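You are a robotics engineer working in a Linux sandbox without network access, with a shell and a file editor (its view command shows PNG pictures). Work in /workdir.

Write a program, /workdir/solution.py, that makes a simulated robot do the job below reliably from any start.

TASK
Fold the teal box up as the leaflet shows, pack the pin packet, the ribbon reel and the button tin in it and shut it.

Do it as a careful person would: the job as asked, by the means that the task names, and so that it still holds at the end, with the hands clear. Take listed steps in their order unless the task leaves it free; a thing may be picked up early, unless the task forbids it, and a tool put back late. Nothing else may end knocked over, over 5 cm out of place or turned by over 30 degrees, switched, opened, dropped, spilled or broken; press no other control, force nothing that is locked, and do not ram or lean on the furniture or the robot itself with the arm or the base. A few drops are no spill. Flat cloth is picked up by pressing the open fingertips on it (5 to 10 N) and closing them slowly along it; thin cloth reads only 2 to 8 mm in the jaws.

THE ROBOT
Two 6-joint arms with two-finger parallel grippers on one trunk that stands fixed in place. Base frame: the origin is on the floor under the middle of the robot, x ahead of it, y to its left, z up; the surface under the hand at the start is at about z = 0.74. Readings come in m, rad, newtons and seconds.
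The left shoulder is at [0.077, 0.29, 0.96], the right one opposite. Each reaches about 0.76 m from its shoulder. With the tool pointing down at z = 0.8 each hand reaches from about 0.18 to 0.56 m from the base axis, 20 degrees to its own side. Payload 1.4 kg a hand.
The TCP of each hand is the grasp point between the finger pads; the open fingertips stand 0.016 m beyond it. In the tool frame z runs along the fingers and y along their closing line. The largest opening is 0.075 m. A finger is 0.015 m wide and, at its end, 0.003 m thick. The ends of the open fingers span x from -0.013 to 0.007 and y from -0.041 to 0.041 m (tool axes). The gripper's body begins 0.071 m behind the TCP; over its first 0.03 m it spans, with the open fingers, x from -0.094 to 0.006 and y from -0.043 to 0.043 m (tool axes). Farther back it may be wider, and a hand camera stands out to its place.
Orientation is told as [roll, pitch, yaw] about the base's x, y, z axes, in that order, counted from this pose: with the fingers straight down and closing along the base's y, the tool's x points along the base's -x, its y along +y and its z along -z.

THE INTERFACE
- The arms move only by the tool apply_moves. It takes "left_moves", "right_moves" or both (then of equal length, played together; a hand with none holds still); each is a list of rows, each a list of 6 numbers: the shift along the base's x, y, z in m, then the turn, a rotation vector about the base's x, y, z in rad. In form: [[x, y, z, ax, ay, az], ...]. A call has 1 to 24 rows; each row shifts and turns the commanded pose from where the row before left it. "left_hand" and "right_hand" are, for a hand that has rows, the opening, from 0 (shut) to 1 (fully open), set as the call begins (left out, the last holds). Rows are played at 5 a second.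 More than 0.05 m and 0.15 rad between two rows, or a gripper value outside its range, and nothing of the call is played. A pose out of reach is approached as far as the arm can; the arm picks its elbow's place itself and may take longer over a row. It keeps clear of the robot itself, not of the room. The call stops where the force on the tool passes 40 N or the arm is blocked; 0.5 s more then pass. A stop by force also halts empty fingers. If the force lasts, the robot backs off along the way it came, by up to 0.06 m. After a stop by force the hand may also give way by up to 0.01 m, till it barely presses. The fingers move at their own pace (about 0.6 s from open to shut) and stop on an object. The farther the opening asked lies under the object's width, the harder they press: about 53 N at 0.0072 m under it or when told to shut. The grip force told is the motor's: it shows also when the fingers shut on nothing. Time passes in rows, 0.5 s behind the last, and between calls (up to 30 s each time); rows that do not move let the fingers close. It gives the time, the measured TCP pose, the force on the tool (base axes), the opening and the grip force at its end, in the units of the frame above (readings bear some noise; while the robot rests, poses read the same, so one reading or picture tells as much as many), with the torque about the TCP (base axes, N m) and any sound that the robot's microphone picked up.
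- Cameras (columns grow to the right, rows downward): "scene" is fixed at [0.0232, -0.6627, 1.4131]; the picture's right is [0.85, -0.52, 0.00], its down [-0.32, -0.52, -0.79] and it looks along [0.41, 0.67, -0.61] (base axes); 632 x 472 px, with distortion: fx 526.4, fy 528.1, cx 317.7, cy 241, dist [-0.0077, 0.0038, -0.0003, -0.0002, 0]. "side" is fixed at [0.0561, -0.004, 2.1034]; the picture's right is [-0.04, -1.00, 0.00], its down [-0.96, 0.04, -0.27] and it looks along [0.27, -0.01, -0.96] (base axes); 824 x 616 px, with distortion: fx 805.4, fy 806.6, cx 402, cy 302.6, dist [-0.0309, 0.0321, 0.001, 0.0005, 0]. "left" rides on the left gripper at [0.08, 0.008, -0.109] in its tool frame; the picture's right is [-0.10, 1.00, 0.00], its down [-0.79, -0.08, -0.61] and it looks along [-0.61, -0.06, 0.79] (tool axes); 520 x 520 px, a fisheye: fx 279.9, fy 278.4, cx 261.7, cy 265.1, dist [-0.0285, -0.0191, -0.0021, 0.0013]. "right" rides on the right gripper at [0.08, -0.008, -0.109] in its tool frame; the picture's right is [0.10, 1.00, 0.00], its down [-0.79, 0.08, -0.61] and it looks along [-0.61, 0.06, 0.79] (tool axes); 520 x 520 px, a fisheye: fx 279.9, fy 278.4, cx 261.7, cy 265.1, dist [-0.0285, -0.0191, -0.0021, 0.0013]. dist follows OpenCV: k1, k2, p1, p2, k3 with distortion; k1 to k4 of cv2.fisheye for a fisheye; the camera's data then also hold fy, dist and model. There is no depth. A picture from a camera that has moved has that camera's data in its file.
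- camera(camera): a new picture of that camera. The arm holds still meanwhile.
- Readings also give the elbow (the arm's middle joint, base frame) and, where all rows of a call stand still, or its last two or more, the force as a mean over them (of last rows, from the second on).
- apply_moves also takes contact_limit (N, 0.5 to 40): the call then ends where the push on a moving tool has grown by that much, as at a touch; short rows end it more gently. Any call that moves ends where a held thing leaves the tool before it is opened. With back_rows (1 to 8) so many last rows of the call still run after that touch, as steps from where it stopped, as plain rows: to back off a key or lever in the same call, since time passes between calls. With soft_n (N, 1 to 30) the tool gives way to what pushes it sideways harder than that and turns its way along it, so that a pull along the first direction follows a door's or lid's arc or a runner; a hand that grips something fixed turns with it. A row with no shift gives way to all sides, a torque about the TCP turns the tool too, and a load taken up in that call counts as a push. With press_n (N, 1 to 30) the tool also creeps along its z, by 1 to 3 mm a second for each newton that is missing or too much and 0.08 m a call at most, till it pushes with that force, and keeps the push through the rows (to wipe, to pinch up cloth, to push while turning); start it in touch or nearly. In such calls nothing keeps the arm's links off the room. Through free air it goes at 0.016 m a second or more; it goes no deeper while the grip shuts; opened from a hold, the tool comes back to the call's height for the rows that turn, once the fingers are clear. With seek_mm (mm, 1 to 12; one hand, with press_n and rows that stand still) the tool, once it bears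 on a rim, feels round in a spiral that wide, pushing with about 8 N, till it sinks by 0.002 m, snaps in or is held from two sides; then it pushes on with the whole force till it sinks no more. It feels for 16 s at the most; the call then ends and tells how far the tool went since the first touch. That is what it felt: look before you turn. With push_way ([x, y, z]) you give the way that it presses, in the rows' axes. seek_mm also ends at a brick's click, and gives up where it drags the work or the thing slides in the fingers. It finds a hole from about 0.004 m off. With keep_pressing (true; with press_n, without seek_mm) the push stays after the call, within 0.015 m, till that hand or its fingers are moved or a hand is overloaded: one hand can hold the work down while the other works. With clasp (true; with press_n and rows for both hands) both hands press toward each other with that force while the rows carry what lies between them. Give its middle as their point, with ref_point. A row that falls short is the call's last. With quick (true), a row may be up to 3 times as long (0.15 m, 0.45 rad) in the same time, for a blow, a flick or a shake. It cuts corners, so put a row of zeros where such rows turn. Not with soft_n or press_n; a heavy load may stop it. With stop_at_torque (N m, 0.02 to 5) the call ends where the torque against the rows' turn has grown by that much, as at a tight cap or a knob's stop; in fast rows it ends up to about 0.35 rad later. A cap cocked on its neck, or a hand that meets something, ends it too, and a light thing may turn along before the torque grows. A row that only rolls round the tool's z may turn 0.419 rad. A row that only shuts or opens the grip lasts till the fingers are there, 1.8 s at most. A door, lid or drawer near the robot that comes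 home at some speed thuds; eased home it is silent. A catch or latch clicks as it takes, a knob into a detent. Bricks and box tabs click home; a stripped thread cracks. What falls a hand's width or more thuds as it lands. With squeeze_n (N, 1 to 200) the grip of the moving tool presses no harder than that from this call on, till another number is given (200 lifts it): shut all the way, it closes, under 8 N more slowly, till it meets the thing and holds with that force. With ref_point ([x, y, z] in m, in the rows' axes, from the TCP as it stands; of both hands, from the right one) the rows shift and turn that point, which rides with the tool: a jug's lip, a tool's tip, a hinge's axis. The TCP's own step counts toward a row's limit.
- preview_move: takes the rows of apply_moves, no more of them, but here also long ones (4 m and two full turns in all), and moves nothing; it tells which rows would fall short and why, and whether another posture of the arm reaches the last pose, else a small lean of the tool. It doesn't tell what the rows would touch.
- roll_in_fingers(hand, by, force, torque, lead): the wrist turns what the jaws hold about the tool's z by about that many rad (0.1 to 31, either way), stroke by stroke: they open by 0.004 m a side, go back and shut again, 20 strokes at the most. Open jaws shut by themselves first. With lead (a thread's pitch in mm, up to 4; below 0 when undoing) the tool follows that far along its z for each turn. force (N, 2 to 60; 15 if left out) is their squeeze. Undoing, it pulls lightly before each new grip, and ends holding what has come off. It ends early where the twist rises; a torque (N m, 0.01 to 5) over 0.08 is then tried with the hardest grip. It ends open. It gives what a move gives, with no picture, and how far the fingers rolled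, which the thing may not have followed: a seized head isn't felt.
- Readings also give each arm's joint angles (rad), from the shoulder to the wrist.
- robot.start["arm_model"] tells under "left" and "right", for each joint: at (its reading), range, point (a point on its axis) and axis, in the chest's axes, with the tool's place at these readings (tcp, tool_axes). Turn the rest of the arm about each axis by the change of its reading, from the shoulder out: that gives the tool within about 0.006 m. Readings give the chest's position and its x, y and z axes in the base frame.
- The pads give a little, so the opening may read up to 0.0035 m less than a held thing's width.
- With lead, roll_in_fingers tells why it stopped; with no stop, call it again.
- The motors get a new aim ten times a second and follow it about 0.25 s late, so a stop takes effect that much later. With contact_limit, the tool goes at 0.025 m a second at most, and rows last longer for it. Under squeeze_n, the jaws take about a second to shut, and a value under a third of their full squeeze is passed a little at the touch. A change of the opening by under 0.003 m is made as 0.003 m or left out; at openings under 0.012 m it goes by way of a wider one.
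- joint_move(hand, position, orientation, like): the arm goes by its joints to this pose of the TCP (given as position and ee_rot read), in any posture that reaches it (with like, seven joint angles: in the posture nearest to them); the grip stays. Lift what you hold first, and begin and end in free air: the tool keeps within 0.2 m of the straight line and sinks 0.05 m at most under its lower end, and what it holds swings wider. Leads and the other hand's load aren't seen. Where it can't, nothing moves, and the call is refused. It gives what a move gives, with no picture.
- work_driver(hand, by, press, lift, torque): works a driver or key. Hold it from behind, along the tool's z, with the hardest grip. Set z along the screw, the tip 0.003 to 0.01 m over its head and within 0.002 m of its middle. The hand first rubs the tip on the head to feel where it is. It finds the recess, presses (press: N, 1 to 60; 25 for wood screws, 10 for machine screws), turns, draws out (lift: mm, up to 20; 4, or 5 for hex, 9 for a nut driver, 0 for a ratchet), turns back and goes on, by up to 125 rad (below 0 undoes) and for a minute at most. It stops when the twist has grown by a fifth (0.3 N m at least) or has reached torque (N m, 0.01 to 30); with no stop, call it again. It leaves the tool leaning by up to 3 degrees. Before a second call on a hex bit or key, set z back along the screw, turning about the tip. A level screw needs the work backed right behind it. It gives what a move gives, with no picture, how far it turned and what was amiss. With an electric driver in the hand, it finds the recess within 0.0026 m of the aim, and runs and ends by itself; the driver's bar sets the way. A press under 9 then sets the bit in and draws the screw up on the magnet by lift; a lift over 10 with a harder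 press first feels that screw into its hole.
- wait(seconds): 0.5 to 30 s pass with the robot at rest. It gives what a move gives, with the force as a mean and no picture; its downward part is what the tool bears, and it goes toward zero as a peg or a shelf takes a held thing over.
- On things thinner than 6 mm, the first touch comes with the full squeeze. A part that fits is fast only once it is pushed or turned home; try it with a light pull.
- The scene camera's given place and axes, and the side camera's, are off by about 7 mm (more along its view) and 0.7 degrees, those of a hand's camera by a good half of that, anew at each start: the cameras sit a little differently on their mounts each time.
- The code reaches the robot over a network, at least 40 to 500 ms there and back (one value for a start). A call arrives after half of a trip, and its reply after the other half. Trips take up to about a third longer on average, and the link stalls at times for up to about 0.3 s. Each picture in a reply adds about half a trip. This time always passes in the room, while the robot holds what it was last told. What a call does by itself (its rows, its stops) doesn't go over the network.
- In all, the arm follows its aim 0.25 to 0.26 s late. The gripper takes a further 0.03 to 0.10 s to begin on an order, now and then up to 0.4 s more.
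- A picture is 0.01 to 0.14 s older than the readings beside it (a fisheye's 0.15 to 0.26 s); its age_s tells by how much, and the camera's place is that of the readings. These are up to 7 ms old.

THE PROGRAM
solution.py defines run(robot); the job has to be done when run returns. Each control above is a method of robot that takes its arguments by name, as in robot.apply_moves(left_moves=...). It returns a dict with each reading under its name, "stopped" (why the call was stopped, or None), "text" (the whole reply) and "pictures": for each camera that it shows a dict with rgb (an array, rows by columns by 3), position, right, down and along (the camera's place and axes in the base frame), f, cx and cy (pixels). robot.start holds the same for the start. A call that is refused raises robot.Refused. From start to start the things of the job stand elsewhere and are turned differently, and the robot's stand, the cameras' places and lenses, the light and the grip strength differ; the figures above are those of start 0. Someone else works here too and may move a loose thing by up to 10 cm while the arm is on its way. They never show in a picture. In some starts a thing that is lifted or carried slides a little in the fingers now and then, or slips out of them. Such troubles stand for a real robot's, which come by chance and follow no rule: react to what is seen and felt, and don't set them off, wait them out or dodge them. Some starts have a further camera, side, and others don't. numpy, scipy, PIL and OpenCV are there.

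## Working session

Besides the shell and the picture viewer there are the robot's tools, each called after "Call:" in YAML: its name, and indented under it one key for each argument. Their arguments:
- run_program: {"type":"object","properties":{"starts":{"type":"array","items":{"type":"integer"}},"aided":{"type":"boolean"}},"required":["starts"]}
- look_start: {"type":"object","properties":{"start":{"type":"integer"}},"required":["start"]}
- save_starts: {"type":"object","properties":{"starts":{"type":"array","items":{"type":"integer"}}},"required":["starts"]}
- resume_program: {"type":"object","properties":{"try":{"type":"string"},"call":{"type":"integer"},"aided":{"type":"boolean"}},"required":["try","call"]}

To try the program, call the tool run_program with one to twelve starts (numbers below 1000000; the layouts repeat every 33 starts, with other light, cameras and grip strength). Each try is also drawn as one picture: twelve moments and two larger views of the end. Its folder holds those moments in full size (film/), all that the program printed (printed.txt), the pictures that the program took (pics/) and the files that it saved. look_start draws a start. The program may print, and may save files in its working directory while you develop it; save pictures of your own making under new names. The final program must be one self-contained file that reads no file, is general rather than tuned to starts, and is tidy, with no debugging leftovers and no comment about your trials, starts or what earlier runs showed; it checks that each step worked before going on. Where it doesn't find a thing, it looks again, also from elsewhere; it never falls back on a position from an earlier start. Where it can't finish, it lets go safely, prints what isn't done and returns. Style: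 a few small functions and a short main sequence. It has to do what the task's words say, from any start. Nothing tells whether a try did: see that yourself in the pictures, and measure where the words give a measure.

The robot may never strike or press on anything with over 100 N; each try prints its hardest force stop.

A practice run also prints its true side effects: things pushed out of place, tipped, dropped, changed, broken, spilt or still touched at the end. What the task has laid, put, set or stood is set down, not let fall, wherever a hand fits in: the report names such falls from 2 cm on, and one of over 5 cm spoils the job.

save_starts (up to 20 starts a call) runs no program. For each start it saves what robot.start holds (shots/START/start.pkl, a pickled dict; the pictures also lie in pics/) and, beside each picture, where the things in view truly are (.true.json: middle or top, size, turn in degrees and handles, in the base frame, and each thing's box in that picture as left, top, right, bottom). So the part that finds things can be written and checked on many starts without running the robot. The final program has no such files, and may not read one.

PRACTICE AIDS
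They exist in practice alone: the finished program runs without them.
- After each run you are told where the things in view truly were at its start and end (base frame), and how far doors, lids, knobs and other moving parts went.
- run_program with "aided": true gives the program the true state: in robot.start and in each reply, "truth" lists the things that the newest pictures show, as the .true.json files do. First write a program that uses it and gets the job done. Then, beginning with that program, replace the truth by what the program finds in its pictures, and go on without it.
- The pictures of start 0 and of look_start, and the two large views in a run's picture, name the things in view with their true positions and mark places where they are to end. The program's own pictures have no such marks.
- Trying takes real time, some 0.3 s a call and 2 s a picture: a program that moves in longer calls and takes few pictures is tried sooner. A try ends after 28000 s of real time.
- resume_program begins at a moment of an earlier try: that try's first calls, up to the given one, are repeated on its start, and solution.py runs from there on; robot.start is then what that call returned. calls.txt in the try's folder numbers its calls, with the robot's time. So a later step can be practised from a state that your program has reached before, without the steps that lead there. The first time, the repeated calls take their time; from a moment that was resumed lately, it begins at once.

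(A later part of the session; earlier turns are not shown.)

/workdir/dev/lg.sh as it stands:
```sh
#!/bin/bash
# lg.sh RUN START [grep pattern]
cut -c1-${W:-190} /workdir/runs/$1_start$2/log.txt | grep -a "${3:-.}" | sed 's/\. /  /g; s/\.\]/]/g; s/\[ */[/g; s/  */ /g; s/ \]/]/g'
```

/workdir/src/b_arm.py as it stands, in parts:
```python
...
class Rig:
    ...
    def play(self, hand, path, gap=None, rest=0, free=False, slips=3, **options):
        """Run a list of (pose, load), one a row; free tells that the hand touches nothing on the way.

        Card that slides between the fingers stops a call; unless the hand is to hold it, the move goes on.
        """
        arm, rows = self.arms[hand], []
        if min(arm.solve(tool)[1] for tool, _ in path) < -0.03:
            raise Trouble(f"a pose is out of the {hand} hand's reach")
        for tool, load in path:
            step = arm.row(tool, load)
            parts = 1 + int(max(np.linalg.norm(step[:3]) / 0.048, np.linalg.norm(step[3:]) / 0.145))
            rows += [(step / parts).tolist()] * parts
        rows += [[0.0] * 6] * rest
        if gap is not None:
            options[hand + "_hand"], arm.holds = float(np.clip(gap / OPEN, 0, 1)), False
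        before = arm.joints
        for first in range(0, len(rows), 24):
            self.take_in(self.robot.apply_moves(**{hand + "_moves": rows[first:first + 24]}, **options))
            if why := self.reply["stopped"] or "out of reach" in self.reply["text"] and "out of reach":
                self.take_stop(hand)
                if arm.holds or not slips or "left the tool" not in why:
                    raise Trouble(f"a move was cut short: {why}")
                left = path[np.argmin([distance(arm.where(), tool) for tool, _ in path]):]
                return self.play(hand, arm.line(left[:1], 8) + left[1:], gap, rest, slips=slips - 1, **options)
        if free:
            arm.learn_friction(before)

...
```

Call:
run_program:
  starts: [2,4,7,12,15,19,25,30]
  aided: true

```text
start 2: the program ran to its end; ended at 1472 s after 682 calls; force stops 0; side effects: none; picture: runs/079_start2/film.png
truly, at the start (base frame, m): teal box middle [0.409, -0.32, 0.741], turned -157.0 degrees; pin packet middle [0.487, 0.037, 0.756], turned -118.0 degrees; teal box inside top [0.41, -0.321, 0.743], turned -157.0 degrees; ribbon reel middle [0.42, 0.071, 0.756], turned 59.0 degrees; button tin middle [0.359, 0.117, 0.756], turned -129.0 degrees; teal box wall top middle [0.362, -0.206, 0.741], turned to -0.0 degrees (shut 90.0, open 0.0); teal box front wall middle [0.371, -0.229, 0.741], turned to -0.0 degrees (shut 90.0, open 0.0); teal box right front ear middle [0.275, -0.267, 0.741], turned to -0.0 degrees (shut 90.0, open 0.0); teal box inner wall middle [0.352, -0.183, 0.741], turned to 0.0 degrees (shut 90.0, open 0.0); teal box right side middle [0.314, -0.359, 0.741], turned to 0.0 degrees (shut 90.0, open 0.0); teal box left front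 ear middle [0.465, -0.187, 0.741], turned to -0.0 degrees (shut 90.0, open 0.0); teal box left side middle [0.504, -0.28, 0.741], turned to 0.0 degrees (shut 90.0, open 0.0); yellow t-shirt middle [0.541, 0.307, 0.772], its own corners (two of the hem, then the upper outer ends) [[0.537, 0.386, 0.741], [0.545, 0.314, 0.741], [0.443, 0.258, 0.741], [0.618, 0.362, 0.741]], the middle of its top edge [0.518, 0.223, 0.745], 20% lying open; teal box right back ear middle [0.351, -0.449, 0.741], turned to 0.0 degrees (shut 90.0, open 0.0); teal box back wall middle [0.447, -0.41, 0.741], turned to -0.0 degrees (shut 90.0, open 0.0); teal box left back ear middle [0.541, -0.37, 0.741], turned to 0.0 degrees (shut 90.0, open 0.0)
truly, at the end (base frame, m): teal box middle [0.398, -0.175, 0.741], turned 178.0 degrees; pin packet middle [0.36, -0.183, 0.753], turned -90.0 degrees; teal box inside top [0.398, -0.177, 0.743], turned 178.0 degrees; ribbon reel middle [0.427, -0.212, 0.753], turned -131.0 degrees; button tin middle [0.415, -0.147, 0.753], turned -137.0 degrees; teal box right lid wing middle [0.323, -0.177, 0.765], turned to 96.5 degrees (shut 90.0, open 0.0); teal box right side middle [0.317, -0.172, 0.763], turned to 89.7 degrees (shut 90.0, open 0.0); teal box right back ear middle [0.338, -0.246, 0.763], turned to 89.6 degrees (shut 90.0, open 0.0); teal box lid middle [0.398, -0.182, 0.781], turned to 95.4 degrees (shut 90.0, open 0.0); teal box back wall middle [0.395, -0.253, 0.763], turned to 87.3 degrees (shut 90.0, open 0.0); teal box right front ear middle [0.347, -0.1, 0.763], turned to 89.5 degrees (shut 90.0, open 0.0); teal box wall top middle [0.401, -0.102, 0.785], turned to 82.4 degrees (shut 90.0, open 0.0); teal box inner wall middle [0.401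, -0.106, 0.764], turned to 96.6 degrees (shut 90.0, open 0.0); teal box lid flap middle [0.401, -0.11, 0.761], turned to 84.2 degrees (shut 90.0, open 0.0); teal box front wall middle [0.401, -0.099, 0.763], turned to 89.4 degrees (shut 90.0, open 0.0); teal box left back ear middle [0.452, -0.251, 0.763], turned to 89.6 degrees (shut 90.0, open 0.0)
truly, parts that move: teal box wall top turns from 90 (shut) to 0 (open) degrees: -0 at the start, -0 to 88.1 on the way, 82.4 at the end; teal box front wall turns from 90 (shut) to 0 (open) degrees: -0 at the start, -0 to 90.9 on the way, 89.4 at the end; teal box right front ear turns from 90 (shut) to 0 (open) degrees: -0 at the start, -10.3 to 152 on the way, 89.5 at the end; teal box inner wall turns from 90 (shut) to 0 (open) degrees: 0 at the start, 0 to 114.5 on the way, 96.6 at the end; teal box right side turns from 90 (shut) to 0 (open) degrees: 0 at the start, 0 to 141.1 on the way, 89.7 at the end; teal box left front ear turns from 90 (shut) to 0 (open) degrees: -0 at the start, -22.9 to 155.6 on the way, 89.5 at the end; teal box left side turns from 90 (shut) to 0 (open) degrees: 0 at the start, 0 to 144.2 on the way, 89.7 at the end; teal box right back ear turns from 90 (shut) to 0 (open) degrees: 0 at the start, -10.6 to 148.1 on the way, 89.6 at the end
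t1471 F89 Rim80 In99 B90 Lid90 Fl75 LS90 LF91 LB92 LW91 RS90 RF89 RB88 RW98

start 4: the program ran to its end; ended at 1308 s after 598 calls; force stops 0; side effects: none; picture: runs/079_start4/film.png
truly, at the start (base frame, m): teal box middle [0.327, -0.017, 0.741], turned 176.0 degrees; pin packet middle [0.526, 0.308, 0.756], turned -7.0 degrees; teal box inside top [0.327, -0.019, 0.743], turned 176.0 degrees; ribbon reel middle [0.519, 0.233, 0.756], turned 170.0 degrees; button tin middle [0.497, 0.16, 0.756], turned -18.0 degrees; teal box right side middle [0.224, -0.01, 0.741], turned to 0.0 degrees (shut 90.0, open 0.0); teal box right back ear middle [0.217, -0.107, 0.741], turned to 0.0 degrees (shut 90.0, open 0.0); teal box back wall middle [0.32, -0.115, 0.741], turned to -0.0 degrees (shut 90.0, open 0.0); teal box right front ear middle [0.231, 0.09, 0.741], turned to -0.0 degrees (shut 90.0, open 0.0); teal box front wall middle [0.334, 0.081, 0.741], turned to -0.0 degrees (shut 90.0, open 0.0); teal box inner wall middle [0.337, 0.13, 0.741], turned to 0.0 degrees (shut 90.0, open 0.0); teal box wall top middle [0.335, 0.106, 0.741], turned to -0.0 degrees (shut 90.0, open 0.0); teal box left side middle [0.43, -0.024, 0.741], turned to 0.0 degrees (shut 90.0, open 0.0); teal box left back ear middle [0.423, -0.121, 0.741], turned to 0.0 degrees (shut 90.0, open 0.0); teal box right lid wing middle [0.22, -0.204, 0.741], turned to 0.0 degrees (shut 90.0, open 0.0); teal box lid middle [0.313, -0.208, 0.741], turned to 0.0 degrees (shut 90.0, open 0.0)
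truly, at the end (base frame, m): teal box middle [0.399, -0.17, 0.741], turned -180.0 degrees; pin packet middle [0.362, -0.172, 0.753], turned -89.0 degrees; teal box inside top [0.399, -0.171, 0.743], turned -180.0 degrees; ribbon reel middle [0.426, -0.213, 0.753], turned 13.0 degrees; button tin middle [0.421, -0.138, 0.753], turned -165.0 degrees; teal box right lid wing middle [0.323, -0.175, 0.765], turned to 94.8 degrees (shut 90.0, open 0.0); teal box right side middle [0.317, -0.17, 0.763], turned to 89.7 degrees (shut 90.0, open 0.0); teal box right back ear middle [0.342, -0.244, 0.763], turned to 89.3 degrees (shut 90.0, open 0.0); teal box lid middle [0.399, -0.177, 0.781], turned to 95.4 degrees (shut 90.0, open 0.0); teal box wall top middle [0.398, -0.096, 0.785], turned to 81.5 degrees (shut 90.0, open 0.0); teal box back wall middle [0.399, -0.247, 0.763], turned to 87.2 degrees (shut 90.0, open 0.0); teal box inner wall middle [0.398, -0.1, 0.764], turned to 97.4 degrees (shut 90.0, open 0.0); teal box lid flap middle [0.398, -0.105, 0.761], turned to 84.2 degrees (shut 90.0, open 0.0); teal box front wall middle [0.398, -0.093, 0.763], turned to 89.4 degrees (shut 90.0, open 0.0); teal box left back ear middle [0.456, -0.243, 0.763], turned to 89.3 degrees (shut 90.0, open 0.0); teal box left lid wing middle [0.476, -0.174, 0.765], turned to 90.1 degrees (shut 90.0, open 0.0)
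truly, parts that move: teal box right side turns from 90 (shut) to 0 (open) degrees: 0 at the start, 0 to 142.2 on the way, 89.7 at the end; teal box right back ear turns from 90 (shut) to 0 (open) degrees: 0 at the start, -12.9 to 146.8 on the way, 89.3 at the end; teal box back wall turns from 90 (shut) to 0 (open) degrees: -0 at the start, -1.7 to 90.6 on the way, 87.2 at the end; teal box right front ear turns from 90 (shut) to 0 (open) degrees: -0 at the start, -12.6 to 153.8 on the way, 89.5 at the end; teal box front wall turns from 90 (shut) to 0 (open) degrees: -0 at the start, -0.1 to 90.7 on the way, 89.4 at the end; teal box inner wall turns from 90 (shut) to 0 (open) degrees: 0 at the start, 0 to 111 on the way, 97.4 at the end; teal box wall top turns from 90 (shut) to 0 (open) degrees: -0 at the start, -0 to 91.7 on the way, 81.5 at the end; teal box left side turns from 90 (shut) to 0 (open) degrees: 0 at the start, 0 to 147.5 on the way, 89.7 at the end
t1307 F90 Rim80 In99 B88 Lid100 Fl87 LS91 LF91 LB93 LW92 RS90 RF90 RB88 RW97

start 7: the program ran to its end; ended at 1253 s after 592 calls; force stops 0; side effects: none; picture: runs/079_start7/film.png
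truly, at the start (base frame, m): teal box middle [0.491, -0.204, 0.741], turned -110.0 degrees; pin packet middle [0.49, 0.178, 0.756], turned 88.0 degrees; teal box inside top [0.492, -0.205, 0.743], turned -110.0 degrees; ribbon reel middle [0.565, 0.177, 0.756], turned -95.0 degrees; button tin middle [0.64, 0.161, 0.756], turned 77.0 degrees; teal box inner wall middle [0.352, -0.153, 0.741], turned to 0.0 degrees (shut 90.0, open 0.0); teal box wall top middle [0.375, -0.161, 0.741], turned to -0.0 degrees (shut 90.0, open 0.0); teal box front wall middle [0.399, -0.17, 0.741], turned to -0.0 degrees (shut 90.0, open 0.0); teal box left front ear middle [0.433, -0.073, 0.741], turned to -0.0 degrees (shut 90.0, open 0.0); teal box right front ear middle [0.361, -0.266, 0.741], turned to -0.0 degrees (shut 90.0, open 0.0); teal box left side middle [0.527, -0.107, 0.741], turned to 0.0 degrees (shut 90.0, open 0.0); teal box right side middle [0.455, -0.301, 0.741], turned to 0.0 degrees (shut 90.0, open 0.0); goods tray middle [0.564, 0.172, 0.745], turned 85.0 degrees; teal box back wall middle [0.583, -0.238, 0.741], turned to -0.0 degrees (shut 90.0, open 0.0); teal box left back ear middle [0.618, -0.141, 0.741], turned to 0.0 degrees (shut 90.0, open 0.0); teal box right back ear middle [0.547, -0.334, 0.741], turned to 0.0 degrees (shut 90.0, open 0.0)
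truly, at the end (base frame, m): teal box middle [0.399, -0.161, 0.741], turned -179.0 degrees; pin packet middle [0.363, -0.168, 0.753], turned 91.0 degrees; teal box inside top [0.399, -0.163, 0.743], turned -179.0 degrees; ribbon reel middle [0.432, -0.201, 0.753], turned 107.0 degrees; button tin middle [0.429, -0.138, 0.753], turned -2.0 degrees; teal box right lid wing middle [0.324, -0.168, 0.765], turned to 96.2 degrees (shut 90.0, open 0.0); teal box right side middle [0.318, -0.163, 0.763], turned to 89.7 degrees (shut 90.0, open 0.0); teal box right back ear middle [0.344, -0.236, 0.763], turned to 89.3 degrees (shut 90.0, open 0.0); teal box lid middle [0.399, -0.168, 0.781], turned to 95.4 degrees (shut 90.0, open 0.0); teal box back wall middle [0.401, -0.239, 0.763], turned to 87.3 degrees (shut 90.0, open 0.0); teal box right front ear middle [0.343, -0.089, 0.763], turned to 89.5 degrees (shut 90.0, open 0.0); teal box wall top middle [0.397, -0.088, 0.785], turned to 80.8 degrees (shut 90.0, open 0.0); teal box inner wall middle [0.398, -0.091, 0.764], turned to 98.1 degrees (shut 90.0, open 0.0); teal box lid flap middle [0.398, -0.096, 0.761], turned to 84.2 degrees (shut 90.0, open 0.0); teal box front wall middle [0.397, -0.084, 0.763], turned to 89.4 degrees (shut 90.0, open 0.0); teal box left back ear middle [0.458, -0.233, 0.763], turned to 89.4 degrees (shut 90.0, open 0.0)
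truly, parts that move: teal box inner wall turns from 90 (shut) to 0 (open) degrees: 0 at the start, 0 to 108.4 on the way, 98.1 at the end; teal box wall top turns from 90 (shut) to 0 (open) degrees: -0 at the start, -0 to 89.1 on the way, 80.8 at the end; teal box front wall turns from 90 (shut) to 0 (open) degrees: -0 at the start, -0 to 91.4 on the way, 89.4 at the end; teal box left front ear turns from 90 (shut) to 0 (open) degrees: -0 at the start, -13.8 to 155.7 on the way, 89.5 at the end; teal box right front ear turns from 90 (shut) to 0 (open) degrees: -0 at the start, -7.1 to 152.1 on the way, 89.5 at the end; teal box left side turns from 90 (shut) to 0 (open) degrees: 0 at the start, 0 to 140.9 on the way, 89.7 at the end; teal box right side turns from 90 (shut) to 0 (open) degrees: 0 at the start, 0 to 137.8 on the way, 89.7 at the end; teal box back wall turns from 90 (shut) to 0 (open) degrees: -0 at the start, -0.9 to 90.6 on the way, 87.3 at the end
t1253 F89 Rim80 In98 B90 Lid96 Fl87 LS91 LF92 LB93 LW95 RS89 RF91 RB89 RW99

start 12: the program ran to its end; ended at 1160 s after 584 calls; force stops 0; side effects: none; picture: runs/079_start12/film.png
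truly, at the start (base frame, m): teal box middle [0.449, -0.177, 0.741], turned -171.0 degrees; pin packet middle [0.322, 0.143, 0.756], turned 108.0 degrees; teal box inside top [0.449, -0.179, 0.743], turned -171.0 degrees; ribbon reel middle [0.393, 0.167, 0.756], turned -75.0 degrees; button tin middle [0.469, 0.178, 0.756], turned 97.0 degrees; teal box right front ear middle [0.331, -0.094, 0.741], turned to -0.0 degrees (shut 90.0, open 0.0); teal box right side middle [0.347, -0.193, 0.741], turned to 0.0 degrees (shut 90.0, open 0.0); teal box front wall middle [0.433, -0.08, 0.741], turned to -0.0 degrees (shut 90.0, open 0.0); teal box wall top middle [0.429, -0.055, 0.741], turned to -0.0 degrees (shut 90.0, open 0.0); teal box inner wall middle [0.425, -0.031, 0.741], turned to 0.0 degrees (shut 90.0, open 0.0); teal box right back ear middle [0.362, -0.29, 0.741], turned to 0.0 degrees (shut 90.0, open 0.0); teal box back wall middle [0.464, -0.274, 0.741], turned to -0.0 degrees (shut 90.0, open 0.0); teal box left front ear middle [0.534, -0.062, 0.741], turned to -0.0 degrees (shut 90.0, open 0.0); teal box left side middle [0.55, -0.161, 0.741], turned to 0.0 degrees (shut 90.0, open 0.0); teal box right lid wing middle [0.387, -0.383, 0.741], turned to 0.0 degrees (shut 90.0, open 0.0); goods tray middle [0.394, 0.162, 0.745], turned 105.0 degrees
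truly, at the end (base frame, m): teal box middle [0.409, -0.159, 0.741], turned -179.0 degrees; pin packet middle [0.371, -0.171, 0.753], turned 91.0 degrees; teal box inside top [0.409, -0.161, 0.743], turned -179.0 degrees; ribbon reel middle [0.436, -0.191, 0.753], turned 135.0 degrees; button tin middle [0.431, -0.12, 0.753], turned -56.0 degrees; teal box right lid wing middle [0.332, -0.166, 0.765], turned to 90.5 degrees (shut 90.0, open 0.0); teal box right side middle [0.327, -0.161, 0.763], turned to 89.7 degrees (shut 90.0, open 0.0); teal box right back ear middle [0.353, -0.234, 0.763], turned to 89.3 degrees (shut 90.0, open 0.0); teal box lid middle [0.409, -0.166, 0.781], turned to 95.4 degrees (shut 90.0, open 0.0); teal box back wall middle [0.41, -0.237, 0.763], turned to 87.2 degrees (shut 90.0, open 0.0); teal box right front ear middle [0.353, -0.087, 0.763], turned to 89.5 degrees (shut 90.0, open 0.0); teal box wall top middle [0.407, -0.085, 0.785], turned to 84.3 degrees (shut 90.0, open 0.0); teal box inner wall middle [0.407, -0.089, 0.764], turned to 94.7 degrees (shut 90.0, open 0.0); teal box lid flap middle [0.407, -0.094, 0.761], turned to 84.2 degrees (shut 90.0, open 0.0); teal box front wall middle [0.407, -0.082, 0.763], turned to 89.3 degrees (shut 90.0, open 0.0); teal box left back ear middle [0.467, -0.231, 0.763], turned to 89.3 degrees (shut 90.0, open 0.0)
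truly, parts that move: teal box right front ear turns from 90 (shut) to 0 (open) degrees: -0 at the start, -6.3 to 152.2 on the way, 89.5 at the end; teal box right side turns from 90 (shut) to 0 (open) degrees: 0 at the start, 0 to 138.8 on the way, 89.7 at the end; teal box front wall turns from 90 (shut) to 0 (open) degrees: -0 at the start, -0.1 to 91.5 on the way, 89.3 at the end; teal box wall top turns from 90 (shut) to 0 (open) degrees: -0 at the start, -0 to 91 on the way, 84.3 at the end; teal box inner wall turns from 90 (shut) to 0 (open) degrees: 0 at the start, 0 to 111 on the way, 94.7 at the end; teal box right back ear turns from 90 (shut) to 0 (open) degrees: 0 at the start, -6.5 to 139.7 on the way, 89.3 at the end; teal box back wall turns from 90 (shut) to 0 (open) degrees: -0 at the start, -2.3 to 90.6 on the way, 87.2 at the end; teal box left front ear turns from 90 (shut) to 0 (open) degrees: -0 at the start, -10.3 to 156.4 on the way, 89.5 at the end
t1159 F91 Rim80 In98 B87 Lid96 Fl87 LS92 LF93 LB92 LW92 RS91 RF89 RB86 RW92

start 15: the program ran to its end; ended at 1427 s after 766 calls; force stops 0; side effects: none; picture: runs/079_start15/film.png
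truly, at the start (base frame, m): teal box middle [0.416, -0.252, 0.741], turned -115.0 degrees; pin packet middle [0.25, -0.008, 0.756], turned 87.0 degrees; teal box inside top [0.417, -0.253, 0.743], turned -115.0 degrees; ribbon reel middle [0.326, -0.011, 0.756], turned -96.0 degrees; button tin middle [0.4, -0.028, 0.756], turned 76.0 degrees; goods tray middle [0.325, -0.016, 0.745], turned 84.0 degrees; teal box right front ear middle [0.281, -0.303, 0.741], turned to -0.0 degrees (shut 90.0, open 0.0); teal box front wall middle [0.327, -0.21, 0.741], turned to -0.0 degrees (shut 90.0, open 0.0); teal box wall top middle [0.304, -0.2, 0.741], turned to -0.0 degrees (shut 90.0, open 0.0); teal box right side middle [0.372, -0.345, 0.741], turned to 0.0 degrees (shut 90.0, open 0.0); teal box inner wall middle [0.282, -0.189, 0.741], turned to 0.0 degrees (shut 90.0, open 0.0); teal box left front ear middle [0.369, -0.116, 0.741], turned to -0.0 degrees (shut 90.0, open 0.0); teal box right back ear middle [0.46, -0.387, 0.741], turned to 0.0 degrees (shut 90.0, open 0.0); teal box left side middle [0.46, -0.159, 0.741], turned to 0.0 degrees (shut 90.0, open 0.0); teal box back wall middle [0.505, -0.294, 0.741], turned to -0.0 degrees (shut 90.0, open 0.0); teal box left back ear middle [0.548, -0.2, 0.741], turned to 0.0 degrees (shut 90.0, open 0.0)
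truly, at the end (base frame, m): teal box middle [0.42, -0.221, 0.741], turned 170.0 degrees; pin packet middle [0.38, -0.224, 0.753], turned 79.0 degrees; teal box inside top [0.42, -0.223, 0.743], turned 170.0 degrees; ribbon reel middle [0.443, -0.265, 0.753], turned -145.0 degrees; button tin middle [0.452, -0.185, 0.753], turned -143.0 degrees; teal box right lid wing middle [0.346, -0.212, 0.775], turned to 95.8 degrees (shut 90.0, open 0.0); teal box right side middle [0.34, -0.207, 0.763], turned to 88.6 degrees (shut 90.0, open 0.0); teal box lid middle [0.419, -0.229, 0.791], turned to 88.0 degrees (shut 90.0, open 0.0); teal box right back ear middle [0.351, -0.284, 0.763], turned to 89.2 degrees (shut 90.0, open 0.0); teal box right front ear middle [0.379, -0.14, 0.764], turned to 89.5 degrees (shut 90.0, open 0.0); teal box wall top middle [0.433, -0.149, 0.785], turned to 82.1 degrees (shut 90.0, open 0.0); teal box lid flap middle [0.432, -0.157, 0.781], turned to 89.6 degrees (shut 90.0, open 0.0); teal box back wall middle [0.407, -0.298, 0.763], turned to 86.6 degrees (shut 90.0, open 0.0); teal box inner wall middle [0.433, -0.153, 0.764], turned to 96.9 degrees (shut 90.0, open 0.0); teal box front wall middle [0.434, -0.146, 0.763], turned to 89.3 degrees (shut 90.0, open 0.0); teal box left lid wing middle [0.496, -0.238, 0.775], turned to 89.8 degrees (shut 90.0, open 0.0)
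truly, parts that move: teal box right front ear turns from 90 (shut) to 0 (open) degrees: -0 at the start, -9.9 to 149.9 on the way, 89.5 at the end; teal box front wall turns from 90 (shut) to 0 (open) degrees: -0 at the start, -0 to 91.6 on the way, 89.3 at the end; teal box wall top turns from 90 (shut) to 0 (open) degrees: -0 at the start, -0 to 94.7 on the way, 82.1 at the end; teal box right side turns from 90 (shut) to 0 (open) degrees: 0 at the start, 0 to 139.1 on the way, 88.6 at the end; teal box inner wall turns from 90 (shut) to 0 (open) degrees: 0 at the start, 0 to 109.3 on the way, 96.9 at the end; teal box left front ear turns from 90 (shut) to 0 (open) degrees: -0 at the start, -12.1 to 154.5 on the way, 89.5 at the end; teal box right back ear turns from 90 (shut) to 0 (open) degrees: 0 at the start, -9.9 to 148.6 on the way, 89.2 at the end; teal box left side turns from 90 (shut) to 0 (open) degrees: 0 at the start, 0 to 140.2 on the way, 88.7 at the end
t1426 F91 Rim80 In98 B87 Lid89 Fl75 LS90 LF93 LB92 LW94 RS90 RF89 RB88 RW98

start 19: the program ran to its end; ended at 1262 s after 683 calls; force stops 1, the hardest at 40 N; side effects: none; picture: runs/079_start19/film.png
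truly, at the start (base frame, m): teal box middle [0.33, -0.127, 0.741], turned 172.0 degrees; pin packet middle [0.487, 0.228, 0.756], turned -93.0 degrees; teal box inside top [0.33, -0.128, 0.743], turned 172.0 degrees; ribbon reel middle [0.412, 0.232, 0.756], turned 84.0 degrees; button tin middle [0.337, 0.249, 0.756], turned -104.0 degrees; teal box right front ear middle [0.242, -0.013, 0.741], turned to -0.0 degrees (shut 90.0, open 0.0); teal box front wall middle [0.344, -0.029, 0.741], turned to -0.0 degrees (shut 90.0, open 0.0); teal box wall top middle [0.347, -0.005, 0.741], turned to -0.0 degrees (shut 90.0, open 0.0); teal box right side middle [0.228, -0.112, 0.741], turned to 0.0 degrees (shut 90.0, open 0.0); teal box inner wall middle [0.351, 0.02, 0.741], turned to 0.0 degrees (shut 90.0, open 0.0); goods tray middle [0.412, 0.236, 0.745], turned -96.0 degrees; teal box left front ear middle [0.446, -0.042, 0.741], turned to -0.0 degrees (shut 90.0, open 0.0); teal box right back ear middle [0.214, -0.209, 0.741], turned to 0.0 degrees (shut 90.0, open 0.0); teal box left side middle [0.432, -0.141, 0.741], turned to 0.0 degrees (shut 90.0, open 0.0); teal box back wall middle [0.316, -0.224, 0.741], turned to -0.0 degrees (shut 90.0, open 0.0); teal box left back ear middle [0.418, -0.238, 0.741], turned to 0.0 degrees (shut 90.0, open 0.0)
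truly, at the end (base frame, m): teal box middle [0.436, -0.035, 0.741], turned 169.0 degrees; pin packet middle [0.391, -0.039, 0.753], turned 80.0 degrees; teal box inside top [0.436, -0.037, 0.743], turned 169.0 degrees; ribbon reel middle [0.461, -0.076, 0.753], turned -84.0 degrees; button tin middle [0.466, -0.01, 0.753], turned 91.0 degrees; teal box lid flap middle [0.41, -0.165, 0.9], turned to 87.1 degrees (shut 90.0, open 0.0); teal box lid middle [0.41, -0.166, 0.826], turned to 57.0 degrees (shut 90.0, open 0.0); teal box right lid wing middle [0.338, -0.136, 0.832], turned to 91.9 degrees (shut 90.0, open 0.0); teal box left lid wing middle [0.488, -0.166, 0.832], turned to 91.8 degrees (shut 90.0, open 0.0); goods tray middle [0.412, 0.237, 0.745], turned -96.0 degrees; yellow t-shirt middle [0.541, 0.457, 0.772], its own corners (two of the hem, then the upper outer ends) [[0.537, 0.536, 0.741], [0.545, 0.464, 0.741], [0.443, 0.408, 0.741], [0.618, 0.512, 0.741]], the middle of its top edge [0.518, 0.373, 0.745], 20% lying open; teal box back wall middle [0.417, -0.13, 0.749], turned to 20.1 degrees (shut 90.0, open 0.0); teal box right back ear middle [0.365, -0.097, 0.763], turned to 85.6 degrees (shut 90.0, open 0.0); teal box left back ear middle [0.478, -0.118, 0.763], turned to 91.7 degrees (shut 90.0, open 0.0); teal box right side middle [0.356, -0.019, 0.763], turned to 89.5 degrees (shut 90.0, open 0.0); teal box left side middle [0.516, -0.052, 0.763], turned to 89.5 degrees (shut 90.0, open 0.0)
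truly, parts that move: teal box right front ear turns from 90 (shut) to 0 (open) degrees: -0 at the start, -8.9 to 154.8 on the way, 89.5 at the end; teal box front wall turns from 90 (shut) to 0 (open) degrees: -0 at the start, -0.1 to 90.7 on the way, 89.3 at the end; teal box wall top turns from 90 (shut) to 0 (open) degrees: -0 at the start, -0 to 87 on the way, 86.4 at the end; teal box right side turns from 90 (shut) to 0 (open) degrees: 0 at the start, 0 to 138.6 on the way, 89.5 at the end; teal box inner wall turns from 90 (shut) to 0 (open) degrees: 0 at the start, 0 to 110.7 on the way, 92.6 at the end; teal box left front ear turns from 90 (shut) to 0 (open) degrees: -0 at the start, -26.8 to 155.8 on the way, 89.5 at the end; teal box right back ear turns from 90 (shut) to 0 (open) degrees: 0 at the start, -8.9 to 146.2 on the way, 85.6 at the end; teal box left side turns from 90 (shut) to 0 (open) degrees: 0 at the start, 0 to 147.6 on the way, 89.5 at the end
t1262 F92 Rim80 In99 B69 Lid113 Fl75 LS90 LF93 LB92 LW91 RS90 RF92 RB86 RW95

start 25: the program ran to its end; ended at 1333 s after 612 calls; force stops 1, the hardest at 40 N; side effects: none; picture: runs/079_start25/film.png
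truly, at the start (base frame, m): teal box middle [0.494, -0.261, 0.741], turned -172.0 degrees; pin packet middle [0.715, -0.06, 0.756], turned -169.0 degrees; teal box inside top [0.494, -0.263, 0.743], turned -172.0 degrees; ribbon reel middle [0.699, 0.014, 0.756], turned 8.0 degrees; button tin middle [0.697, 0.09, 0.756], turned -180.0 degrees; teal box right side middle [0.392, -0.276, 0.741], turned to 0.0 degrees (shut 90.0, open 0.0); teal box right front ear middle [0.378, -0.177, 0.741], turned to -0.0 degrees (shut 90.0, open 0.0); teal box right back ear middle [0.407, -0.373, 0.741], turned to 0.0 degrees (shut 90.0, open 0.0); teal box front wall middle [0.48, -0.164, 0.741], turned to -0.0 degrees (shut 90.0, open 0.0); teal box wall top middle [0.476, -0.139, 0.741], turned to -0.0 degrees (shut 90.0, open 0.0); teal box inner wall middle [0.473, -0.115, 0.741], turned to 0.0 degrees (shut 90.0, open 0.0); teal box back wall middle [0.508, -0.358, 0.741], turned to -0.0 degrees (shut 90.0, open 0.0); teal box right lid wing middle [0.43, -0.467, 0.741], turned to 0.0 degrees (shut 90.0, open 0.0); teal box left side middle [0.596, -0.246, 0.741], turned to 0.0 degrees (shut 90.0, open 0.0); teal box left front ear middle [0.581, -0.147, 0.741], turned to -0.0 degrees (shut 90.0, open 0.0); teal box lid middle [0.522, -0.45, 0.741], turned to 0.0 degrees (shut 90.0, open 0.0)
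truly, at the end (base frame, m): teal box middle [0.413, -0.153, 0.741], turned 177.0 degrees; pin packet middle [0.372, -0.173, 0.753], turned -83.0 degrees; teal box inside top [0.412, -0.155, 0.743], turned 177.0 degrees; ribbon reel middle [0.44, -0.2, 0.753], turned -46.0 degrees; button tin middle [0.437, -0.144, 0.753], turned 89.0 degrees; teal box right lid wing middle [0.336, -0.154, 0.765], turned to 93.7 degrees (shut 90.0, open 0.0); teal box right side middle [0.331, -0.149, 0.763], turned to 89.7 degrees (shut 90.0, open 0.0); teal box right back ear middle [0.351, -0.223, 0.763], turned to 89.3 degrees (shut 90.0, open 0.0); teal box lid middle [0.412, -0.16, 0.781], turned to 95.4 degrees (shut 90.0, open 0.0); teal box back wall middle [0.408, -0.231, 0.763], turned to 87.3 degrees (shut 90.0, open 0.0); teal box right front ear middle [0.362, -0.077, 0.763], turned to 89.6 degrees (shut 90.0, open 0.0); teal box wall top middle [0.417, -0.08, 0.785], turned to 78.6 degrees (shut 90.0, open 0.0); teal box inner wall middle [0.416, -0.084, 0.765], turned to 100.2 degrees (shut 90.0, open 0.0); teal box lid flap middle [0.416, -0.088, 0.761], turned to 84.2 degrees (shut 90.0, open 0.0); teal box front wall middle [0.417, -0.077, 0.763], turned to 89.5 degrees (shut 90.0, open 0.0); teal box left back ear middle [0.466, -0.23, 0.763], turned to 89.3 degrees (shut 90.0, open 0.0)
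truly, parts that move: teal box right side turns from 90 (shut) to 0 (open) degrees: 0 at the start, 0 to 141.5 on the way, 89.7 at the end; teal box right front ear turns from 90 (shut) to 0 (open) degrees: -0 at the start, -11.1 to 150 on the way, 89.6 at the end; teal box right back ear turns from 90 (shut) to 0 (open) degrees: 0 at the start, -11.5 to 148.8 on the way, 89.3 at the end; teal box front wall turns from 90 (shut) to 0 (open) degrees: -0 at the start, -0.1 to 90.8 on the way, 89.5 at the end; teal box wall top turns from 90 (shut) to 0 (open) degrees: -0 at the start, -0 to 87.1 on the way, 78.6 at the end; teal box inner wall turns from 90 (shut) to 0 (open) degrees: 0 at the start, 0 to 110 on the way, 100.2 at the end; teal box back wall turns from 90 (shut) to 0 (open) degrees: -0 at the start, -0.7 to 90.7 on the way, 87.3 at the end; teal box right lid wing turns from 90 (shut) to 0 (open) degrees: 0 at the start, -0.1 to 159.8 on the way, 93.7 at the end
t1332 F90 Rim80 In99 B88 Lid91 Fl75 LS91 LF93 LB92 LW91 RS90 RF88 RB90 RW96

start 30: the program ran to its end; ended at 1383 s after 757 calls; force stops 0; side effects: none; picture: runs/079_start30/film.png
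truly, at the start (base frame, m): teal box middle [0.408, -0.023, 0.741], turned -117.0 degrees; pin packet middle [0.608, 0.198, 0.756], turned -127.0 degrees; teal box inside top [0.409, -0.024, 0.743], turned -117.0 degrees; ribbon reel middle [0.547, 0.243, 0.756], turned 50.0 degrees; button tin middle [0.495, 0.298, 0.756], turned -138.0 degrees; teal box right front ear middle [0.272, -0.068, 0.741], turned to -0.0 degrees (shut 90.0, open 0.0); teal box front wall middle [0.321, 0.022, 0.741], turned to -0.0 degrees (shut 90.0, open 0.0); teal box wall top middle [0.299, 0.034, 0.741], turned to -0.0 degrees (shut 90.0, open 0.0); teal box inner wall middle [0.277, 0.045, 0.741], turned to 0.0 degrees (shut 90.0, open 0.0); teal box right side middle [0.361, -0.114, 0.741], turned to 0.0 degrees (shut 90.0, open 0.0); teal box left front ear middle [0.366, 0.115, 0.741], turned to -0.0 degrees (shut 90.0, open 0.0); teal box right back ear middle [0.447, -0.159, 0.741], turned to 0.0 degrees (shut 90.0, open 0.0); teal box left side middle [0.455, 0.069, 0.741], turned to 0.0 degrees (shut 90.0, open 0.0); teal box back wall middle [0.495, -0.068, 0.741], turned to -0.0 degrees (shut 90.0, open 0.0); goods tray middle [0.55, 0.247, 0.745], turned -130.0 degrees; teal box left back ear middle [0.542, 0.024, 0.741], turned to 0.0 degrees (shut 90.0, open 0.0)
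truly, at the end (base frame, m): teal box middle [0.441, 0.022, 0.741], turned -168.0 degrees; pin packet middle [0.401, 0.002, 0.753], turned 102.0 degrees; teal box inside top [0.441, 0.02, 0.743], turned -168.0 degrees; ribbon reel middle [0.467, -0.015, 0.753], turned -94.0 degrees; button tin middle [0.501, 0.319, 0.756], turned -142.0 degrees; goods tray middle [0.553, 0.266, 0.745], turned -135.0 degrees; yellow t-shirt middle [0.541, 0.507, 0.772], its own corners (two of the hem, then the upper outer ends) [[0.537, 0.586, 0.741], [0.545, 0.514, 0.741], [0.443, 0.458, 0.741], [0.618, 0.562, 0.741]], the middle of its top edge [0.518, 0.423, 0.745], 20% lying open; teal box left front ear middle [0.479, 0.105, 0.764], turned to 89.5 degrees (shut 90.0, open 0.0); teal box wall top middle [0.426, 0.094, 0.785], turned to 79.9 degrees (shut 90.0, open 0.0); teal box front wall middle [0.425, 0.097, 0.763], turned to 89.4 degrees (shut 90.0, open 0.0); teal box inner wall middle [0.426, 0.09, 0.765], turned to 99.0 degrees (shut 90.0, open 0.0); teal box right front ear middle [0.372, 0.083, 0.764], turned to 89.5 degrees (shut 90.0, open 0.0); teal box left side middle [0.521, 0.038, 0.763], turned to 88.7 degrees (shut 90.0, open 0.0); teal box right lid wing middle [0.398, -0.167, 0.807], turned to 80.7 degrees (shut 90.0, open 0.0); teal box lid flap middle [0.49, -0.218, 0.838], turned to 64.9 degrees (shut 90.0, open 0.0); teal box right side middle [0.36, 0.005, 0.763], turned to 88.5 degrees (shut 90.0, open 0.0)
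truly, parts that move: teal box right front ear turns from 90 (shut) to 0 (open) degrees: -0 at the start, -8 to 152.1 on the way, 89.5 at the end; teal box front wall turns from 90 (shut) to 0 (open) degrees: -0 at the start, -0.1 to 91.1 on the way, 89.4 at the end; teal box wall top turns from 90 (shut) to 0 (open) degrees: -0 at the start, -0 to 87.8 on the way, 79.9 at the end; teal box inner wall turns from 90 (shut) to 0 (open) degrees: 0 at the start, 0 to 111.5 on the way, 99 at the end; teal box right side turns from 90 (shut) to 0 (open) degrees: 0 at the start, 0 to 138.2 on the way, 88.5 at the end; teal box left front ear turns from 90 (shut) to 0 (open) degrees: -0 at the start, -14 to 156.1 on the way, 89.5 at the end; teal box right back ear turns from 90 (shut) to 0 (open) degrees: 0 at the start, -7.9 to 148.4 on the way, 86.4 at the end; teal box left side turns from 90 (shut) to 0 (open) degrees: 0 at the start, 0 to 141.1 on the way, 88.7 at the end
FAILED Trouble('the button tin could not be packed')
t1383 F89 Rim80 In99 B39 Lid3 Fl28 LS90 LF93 LB92 LW91 RS89 RF91 RB88 RW96
```

```bash
cd /workdir; cat > dev/lp.sh <<'E'
#!/bin/bash
# lp.sh RUN START FROM TO: compact log of the late steps
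W=230 /workdir/dev/lg.sh $1 $2 | awk -v a=$3 -v b=$4 '{n=$1; gsub(/[^0-9]/,"",n); if (n=="") n=m; m=n; if (n+0>=a && n+0<=b) print}' | grep -av "${5:-zzz}" | sed 's/F[89][0-9] //; s/Rim[0-9]* In[0-9]* //; s/LS[0-9]* //; s/RS[0-9]* //; s/[LR][FB][0-9]* *//g; s/[LR]W9[0-9] *//g; s/ tip/ /; s/ off/ /' | cut -c1-${C:-135}
E
chmod +x dev/lp.sh; for s in 2 4 7 12 15 19 25 30; do echo "== $s: $(grep -a 'mark' runs/079_start$s/log.txt | sed 's/mark //; s/: call//; s/ t[0-9]*//' | tr '\n' ' ')"; grep -a 'TROUB\|heard\|stopped' runs/079_start$s/log.txt | sed 's/TROUBLE //; s/a move was cut short: //; s/the commanded pose is now the measured one//' | cut -c1-75 | tr '\n' ';' | sed 's/  */ /g' | cut -c1-900; echo; done
```

```text
== 2: survey 19 fold_sides 132 fold_ears 187 fold_front 366 fold_lid 511 pack 636 shut 682 
[280] stopped in row 2 (right hand): the held thing left the tool; ;[281] stopped in row 4 (left hand): the arm was blocked (hand on something ; stopped in row 4 (left hand): the arm was blocked (hand on something outs;[364] heard: click, click; out of reach; the box is not where the hand can fill it; the pin packet has moved;

== 4: survey 22 fold_sides 163 fold_ears 212 fold_front 333 fold_lid 473 pack 566 shut 598 
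[258] stopped in row 7 (right hand): the held thing left the tool; ;[329] heard: click, click;

== 7: survey 15 fold_sides 122 fold_ears 174 fold_front 290 fold_lid 439 pack 540 shut 592 
 the outer finger has missed the edge;[231] stopped in row 6 (right hand): the held thing left the tool; ;[286] heard: click, click;

== 12: survey 18 fold_sides 126 fold_ears 176 fold_front 298 fold_lid 444 pack 548 shut 584 
 the outer finger has missed the edge;[276] stopped in row 4 (right hand): the held thing left the tool; ;[296] heard: click, click; the pin packet has moved;

== 15: survey 17 fold_sides 141 fold_ears 191 fold_front 449 fold_lid 606 pack 729 shut 766 
 the outer finger has missed the edge;[249] stopped in row 6 (right hand): the held thing left the tool; ;[250] stopped in row 4 (left hand): the arm was blocked (hand on something ; stopped in row 4 (left hand): the arm was blocked (hand on something outs; stopped in row 10 (left hand): the arm was blocked (hand on something out; the left hand has met something; the left hand has met something; the left hand has met something; the box could not be held down; stopped in row 4 (left hand): the arm was blocked (hand on something outs; stopped in row 10 (left hand): the arm was blocked (hand on something out; the left hand has met something; stopped in row 9 (left hand): the arm was blocked (hand on something outs; stopped in row 4 (left hand): the arm was blocked (hand on something outs;[445] heard: click, click; stopped in row 10 (left hand): the arm was blocked (hand on something out; th

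== 19: survey 20 fold_sides 159 fold_ears 230 fold_front 353 fold_lid 527 pack 617 shut 683 
 the right hand has no room for a step; the outer finger has missed the edge;[351] heard: click, click;[469] stopped in row 1 (left hand): the force on the tool passed its limit ; stopped in row 1 (left hand): the force on the tool passed its limit at 4; the fingertips have not come down as they should;[632] stopped in row 1 (right hand): the held thing left the tool; ;

== 25: survey 22 fold_sides 142 fold_ears 194 fold_front 295 fold_lid 437 pack 569 shut 612 
[283] stopped in row 3 (right hand): the held thing left the tool; ;[291] heard: click, click; a pose is out of the right hand's reach;[555] stopped in row 1 (left hand): the force on the tool passed its limit ; stopped in row 1 (left hand): the force on the tool passed its limit at 4; the ribbon reel has moved;

== 30: survey 23 fold_sides 147 fold_ears 196 fold_front 304 fold_lid 457 
 out of reach;[294] stopped in row 4 (right hand): the held thing left the tool; ;[300] heard: click, click; out of reach; out of reach;[560] stopped in row 5 (left hand): the held thing left the tool; ; stopped in row 5 (left hand): the held thing left the tool; ; out of reach; the button tin has moved; the box is not where the hand can fill it; stopped in row 8 (left hand): the held thing left the tool; ; the box is not where the hand can fill it; the box is not where the hand can fill it;
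```

```bash
cd /workdir; ls; wc -l src/*.py; cat solution.py; cat dev/harness.py
```

```text
dev
old
pics
runs
shots
solution.py
src
start0
view
   93 src/a_base.py
  283 src/b_arm.py
   78 src/c_cam.py
   92 src/d_box.py
  212 src/e_see.py
   60 src/f_goods.py
  178 src/g_job.py
  492 src/h_fold.py
  287 src/i_lid.py
   30 src/j_main.py
 1805 total
import sys;sys.path.insert(0,'/workdir/dev')
from harness import *
def run(robot):
    go(begin(robot),survey,fold_sides,fold_ears,fold_front,fold_lid,pack,shut)
from lib import *
import lib,time,traceback
T0=[0]
def log(*a):
    with open('log.txt','a') as f: print(*a,file=f)
def tr(job):
    pl,a,_=truth(job.reply);return f'{pl[:3] if pl is not None else "-"} {fmt(a)}'
class Spy2(Spy):
    def __getattr__(s,k):
        f=getattr(s.r,k)
        def g(**a):
            out=f(**a);s.n+=1;s.last=out
            for l in out['text'].split('\n'):
                if k!='camera' and not re.match(r'(t|left_[\w ]+|right_[\w ]+|chest \w+|truth|taken): ',l) and 'joints allow' not in l:
                    key=re.sub(r'[-\d.]+','',l)
                    if key not in s.seen or 'heard' in l or 'short' in l: log(f'[{s.n}]',l[:200])
                    s.seen.add(key)
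            return out
        return g
_look,_play=Job.look,Rig.play
def look_(job,hand,*a,**k):
    before=(job.box,list(job.unsure),job.bias.copy(),job.doubt.copy());ok=_look(job,hand,*a,**k);arm=job.arms[hand];pl,an,_=truth(job.robot.last)
    d='-' if pl is None else (job.box.place-pl[:3]+180)%360-180
    bad=' '.join(f'{SH[n]}{job.box.angles[n]:.0f}/{an[n]:.0f}' for n in an if abs(an[n]-job.box.angles[n])>3.5)
    log(f'L{job.robot.n} t{job.reply["t"]:.0f} {hand[0]} s{job.score:.2f} {job.box.place.round()} d{d} {fmt(job.box.angles)}',('| '+bad) if bad else '')
    pickle.dump((hand,before,arm.joints,arm.mount,arm.error,job.box,pl,an),open(f'look{job.robot.n}.pkl','wb'))
    stage(job,f'job{job.robot.n}',False)
    return ok
def play_(job,hand,path,*a,**k):
    try: _play(job,hand,path,*a,**k)
    finally:
        arm=job.arms[hand];B=inverse(job.box.frame());fr=sys._getframe(1)
        while fr.f_code.co_name in('move','grip','play_','roll_up'): fr=fr.f_back
        if fr.f_code.co_name not in('travel','settle'): log(f'  m{job.robot.n} {fr.f_code.co_name} {hand[0]} tip{carry(B@arm.where(),TIP).round()} off{(carry(B@arm.where(),TIP)-carry(B@arm.goal(),TIP)).round()} g{arm.gap:.0f} f{(B[:3,:3]@arm.force).round()} {tr(job)}')
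import sys
Job.look=look_;Rig.play=play_;Job.note=lambda job,t:log('  TROUBLE',t)
def stage(job,tag,say=True):
    pickle.dump(({a:b for a,b in job.__dict__.items() if a not in('robot','reply','picture')},job.robot.n),open(f'{tag}.pkl','wb'))
    if say: log(f'mark {tag}: call {job.robot.n} t{job.reply["t"]:.0f}')
def begin(robot,run=None,tag=None,s='*'):
    job=Job(Spy2(robot))
    if run:
        d,job.robot.n=pickle.load(open(sorted(glob.glob(f'/workdir/runs/{run:03d}_start{s}/{tag}.pkl'))[0],'rb'));job.__dict__.update(d);job.seen_from=None;job.unsure=d.get('unsure',())
    for a in job.arms.values(): a.__dict__.setdefault("holds",False)
    job.__dict__.setdefault("station",None);job.__dict__.setdefault("cramped",False)
    if job.tray is None and job.goods: job.tray=np.array([p[:2,3] for p in job.goods.values()])
    job.clicks=0;lib.RIGS.append(job);return job
def patch(job,run,s,n):
    "state at an old run's look, from the stage before it"
    hand,before,q,mount,err,box,pl,an=pickle.load(open(f'/workdir/runs/{run:03d}_start{s}/look{n}.pkl','rb'))
    job.box,job.bias,job.doubt=box,before[2],before[3];arm=job.arms[hand];arm.error=err;job.take_in(job.robot.start);arm.begin_at(arm.joints);job.robot.n=n;job.realign(hand);job.unsure=ROLLED;job.see(hand);return job
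def go(job,*steps):
    try:
        for f in steps: f(job);stage(job,f.__name__)
    except Exception as e:
        log('FAILED',traceback.format_exc() if not isinstance(e,Trouble) else e);print('FAILED',repr(e))
    print(f't{job.reply["t"]:.0f}',fmt(job.box.angles))
```

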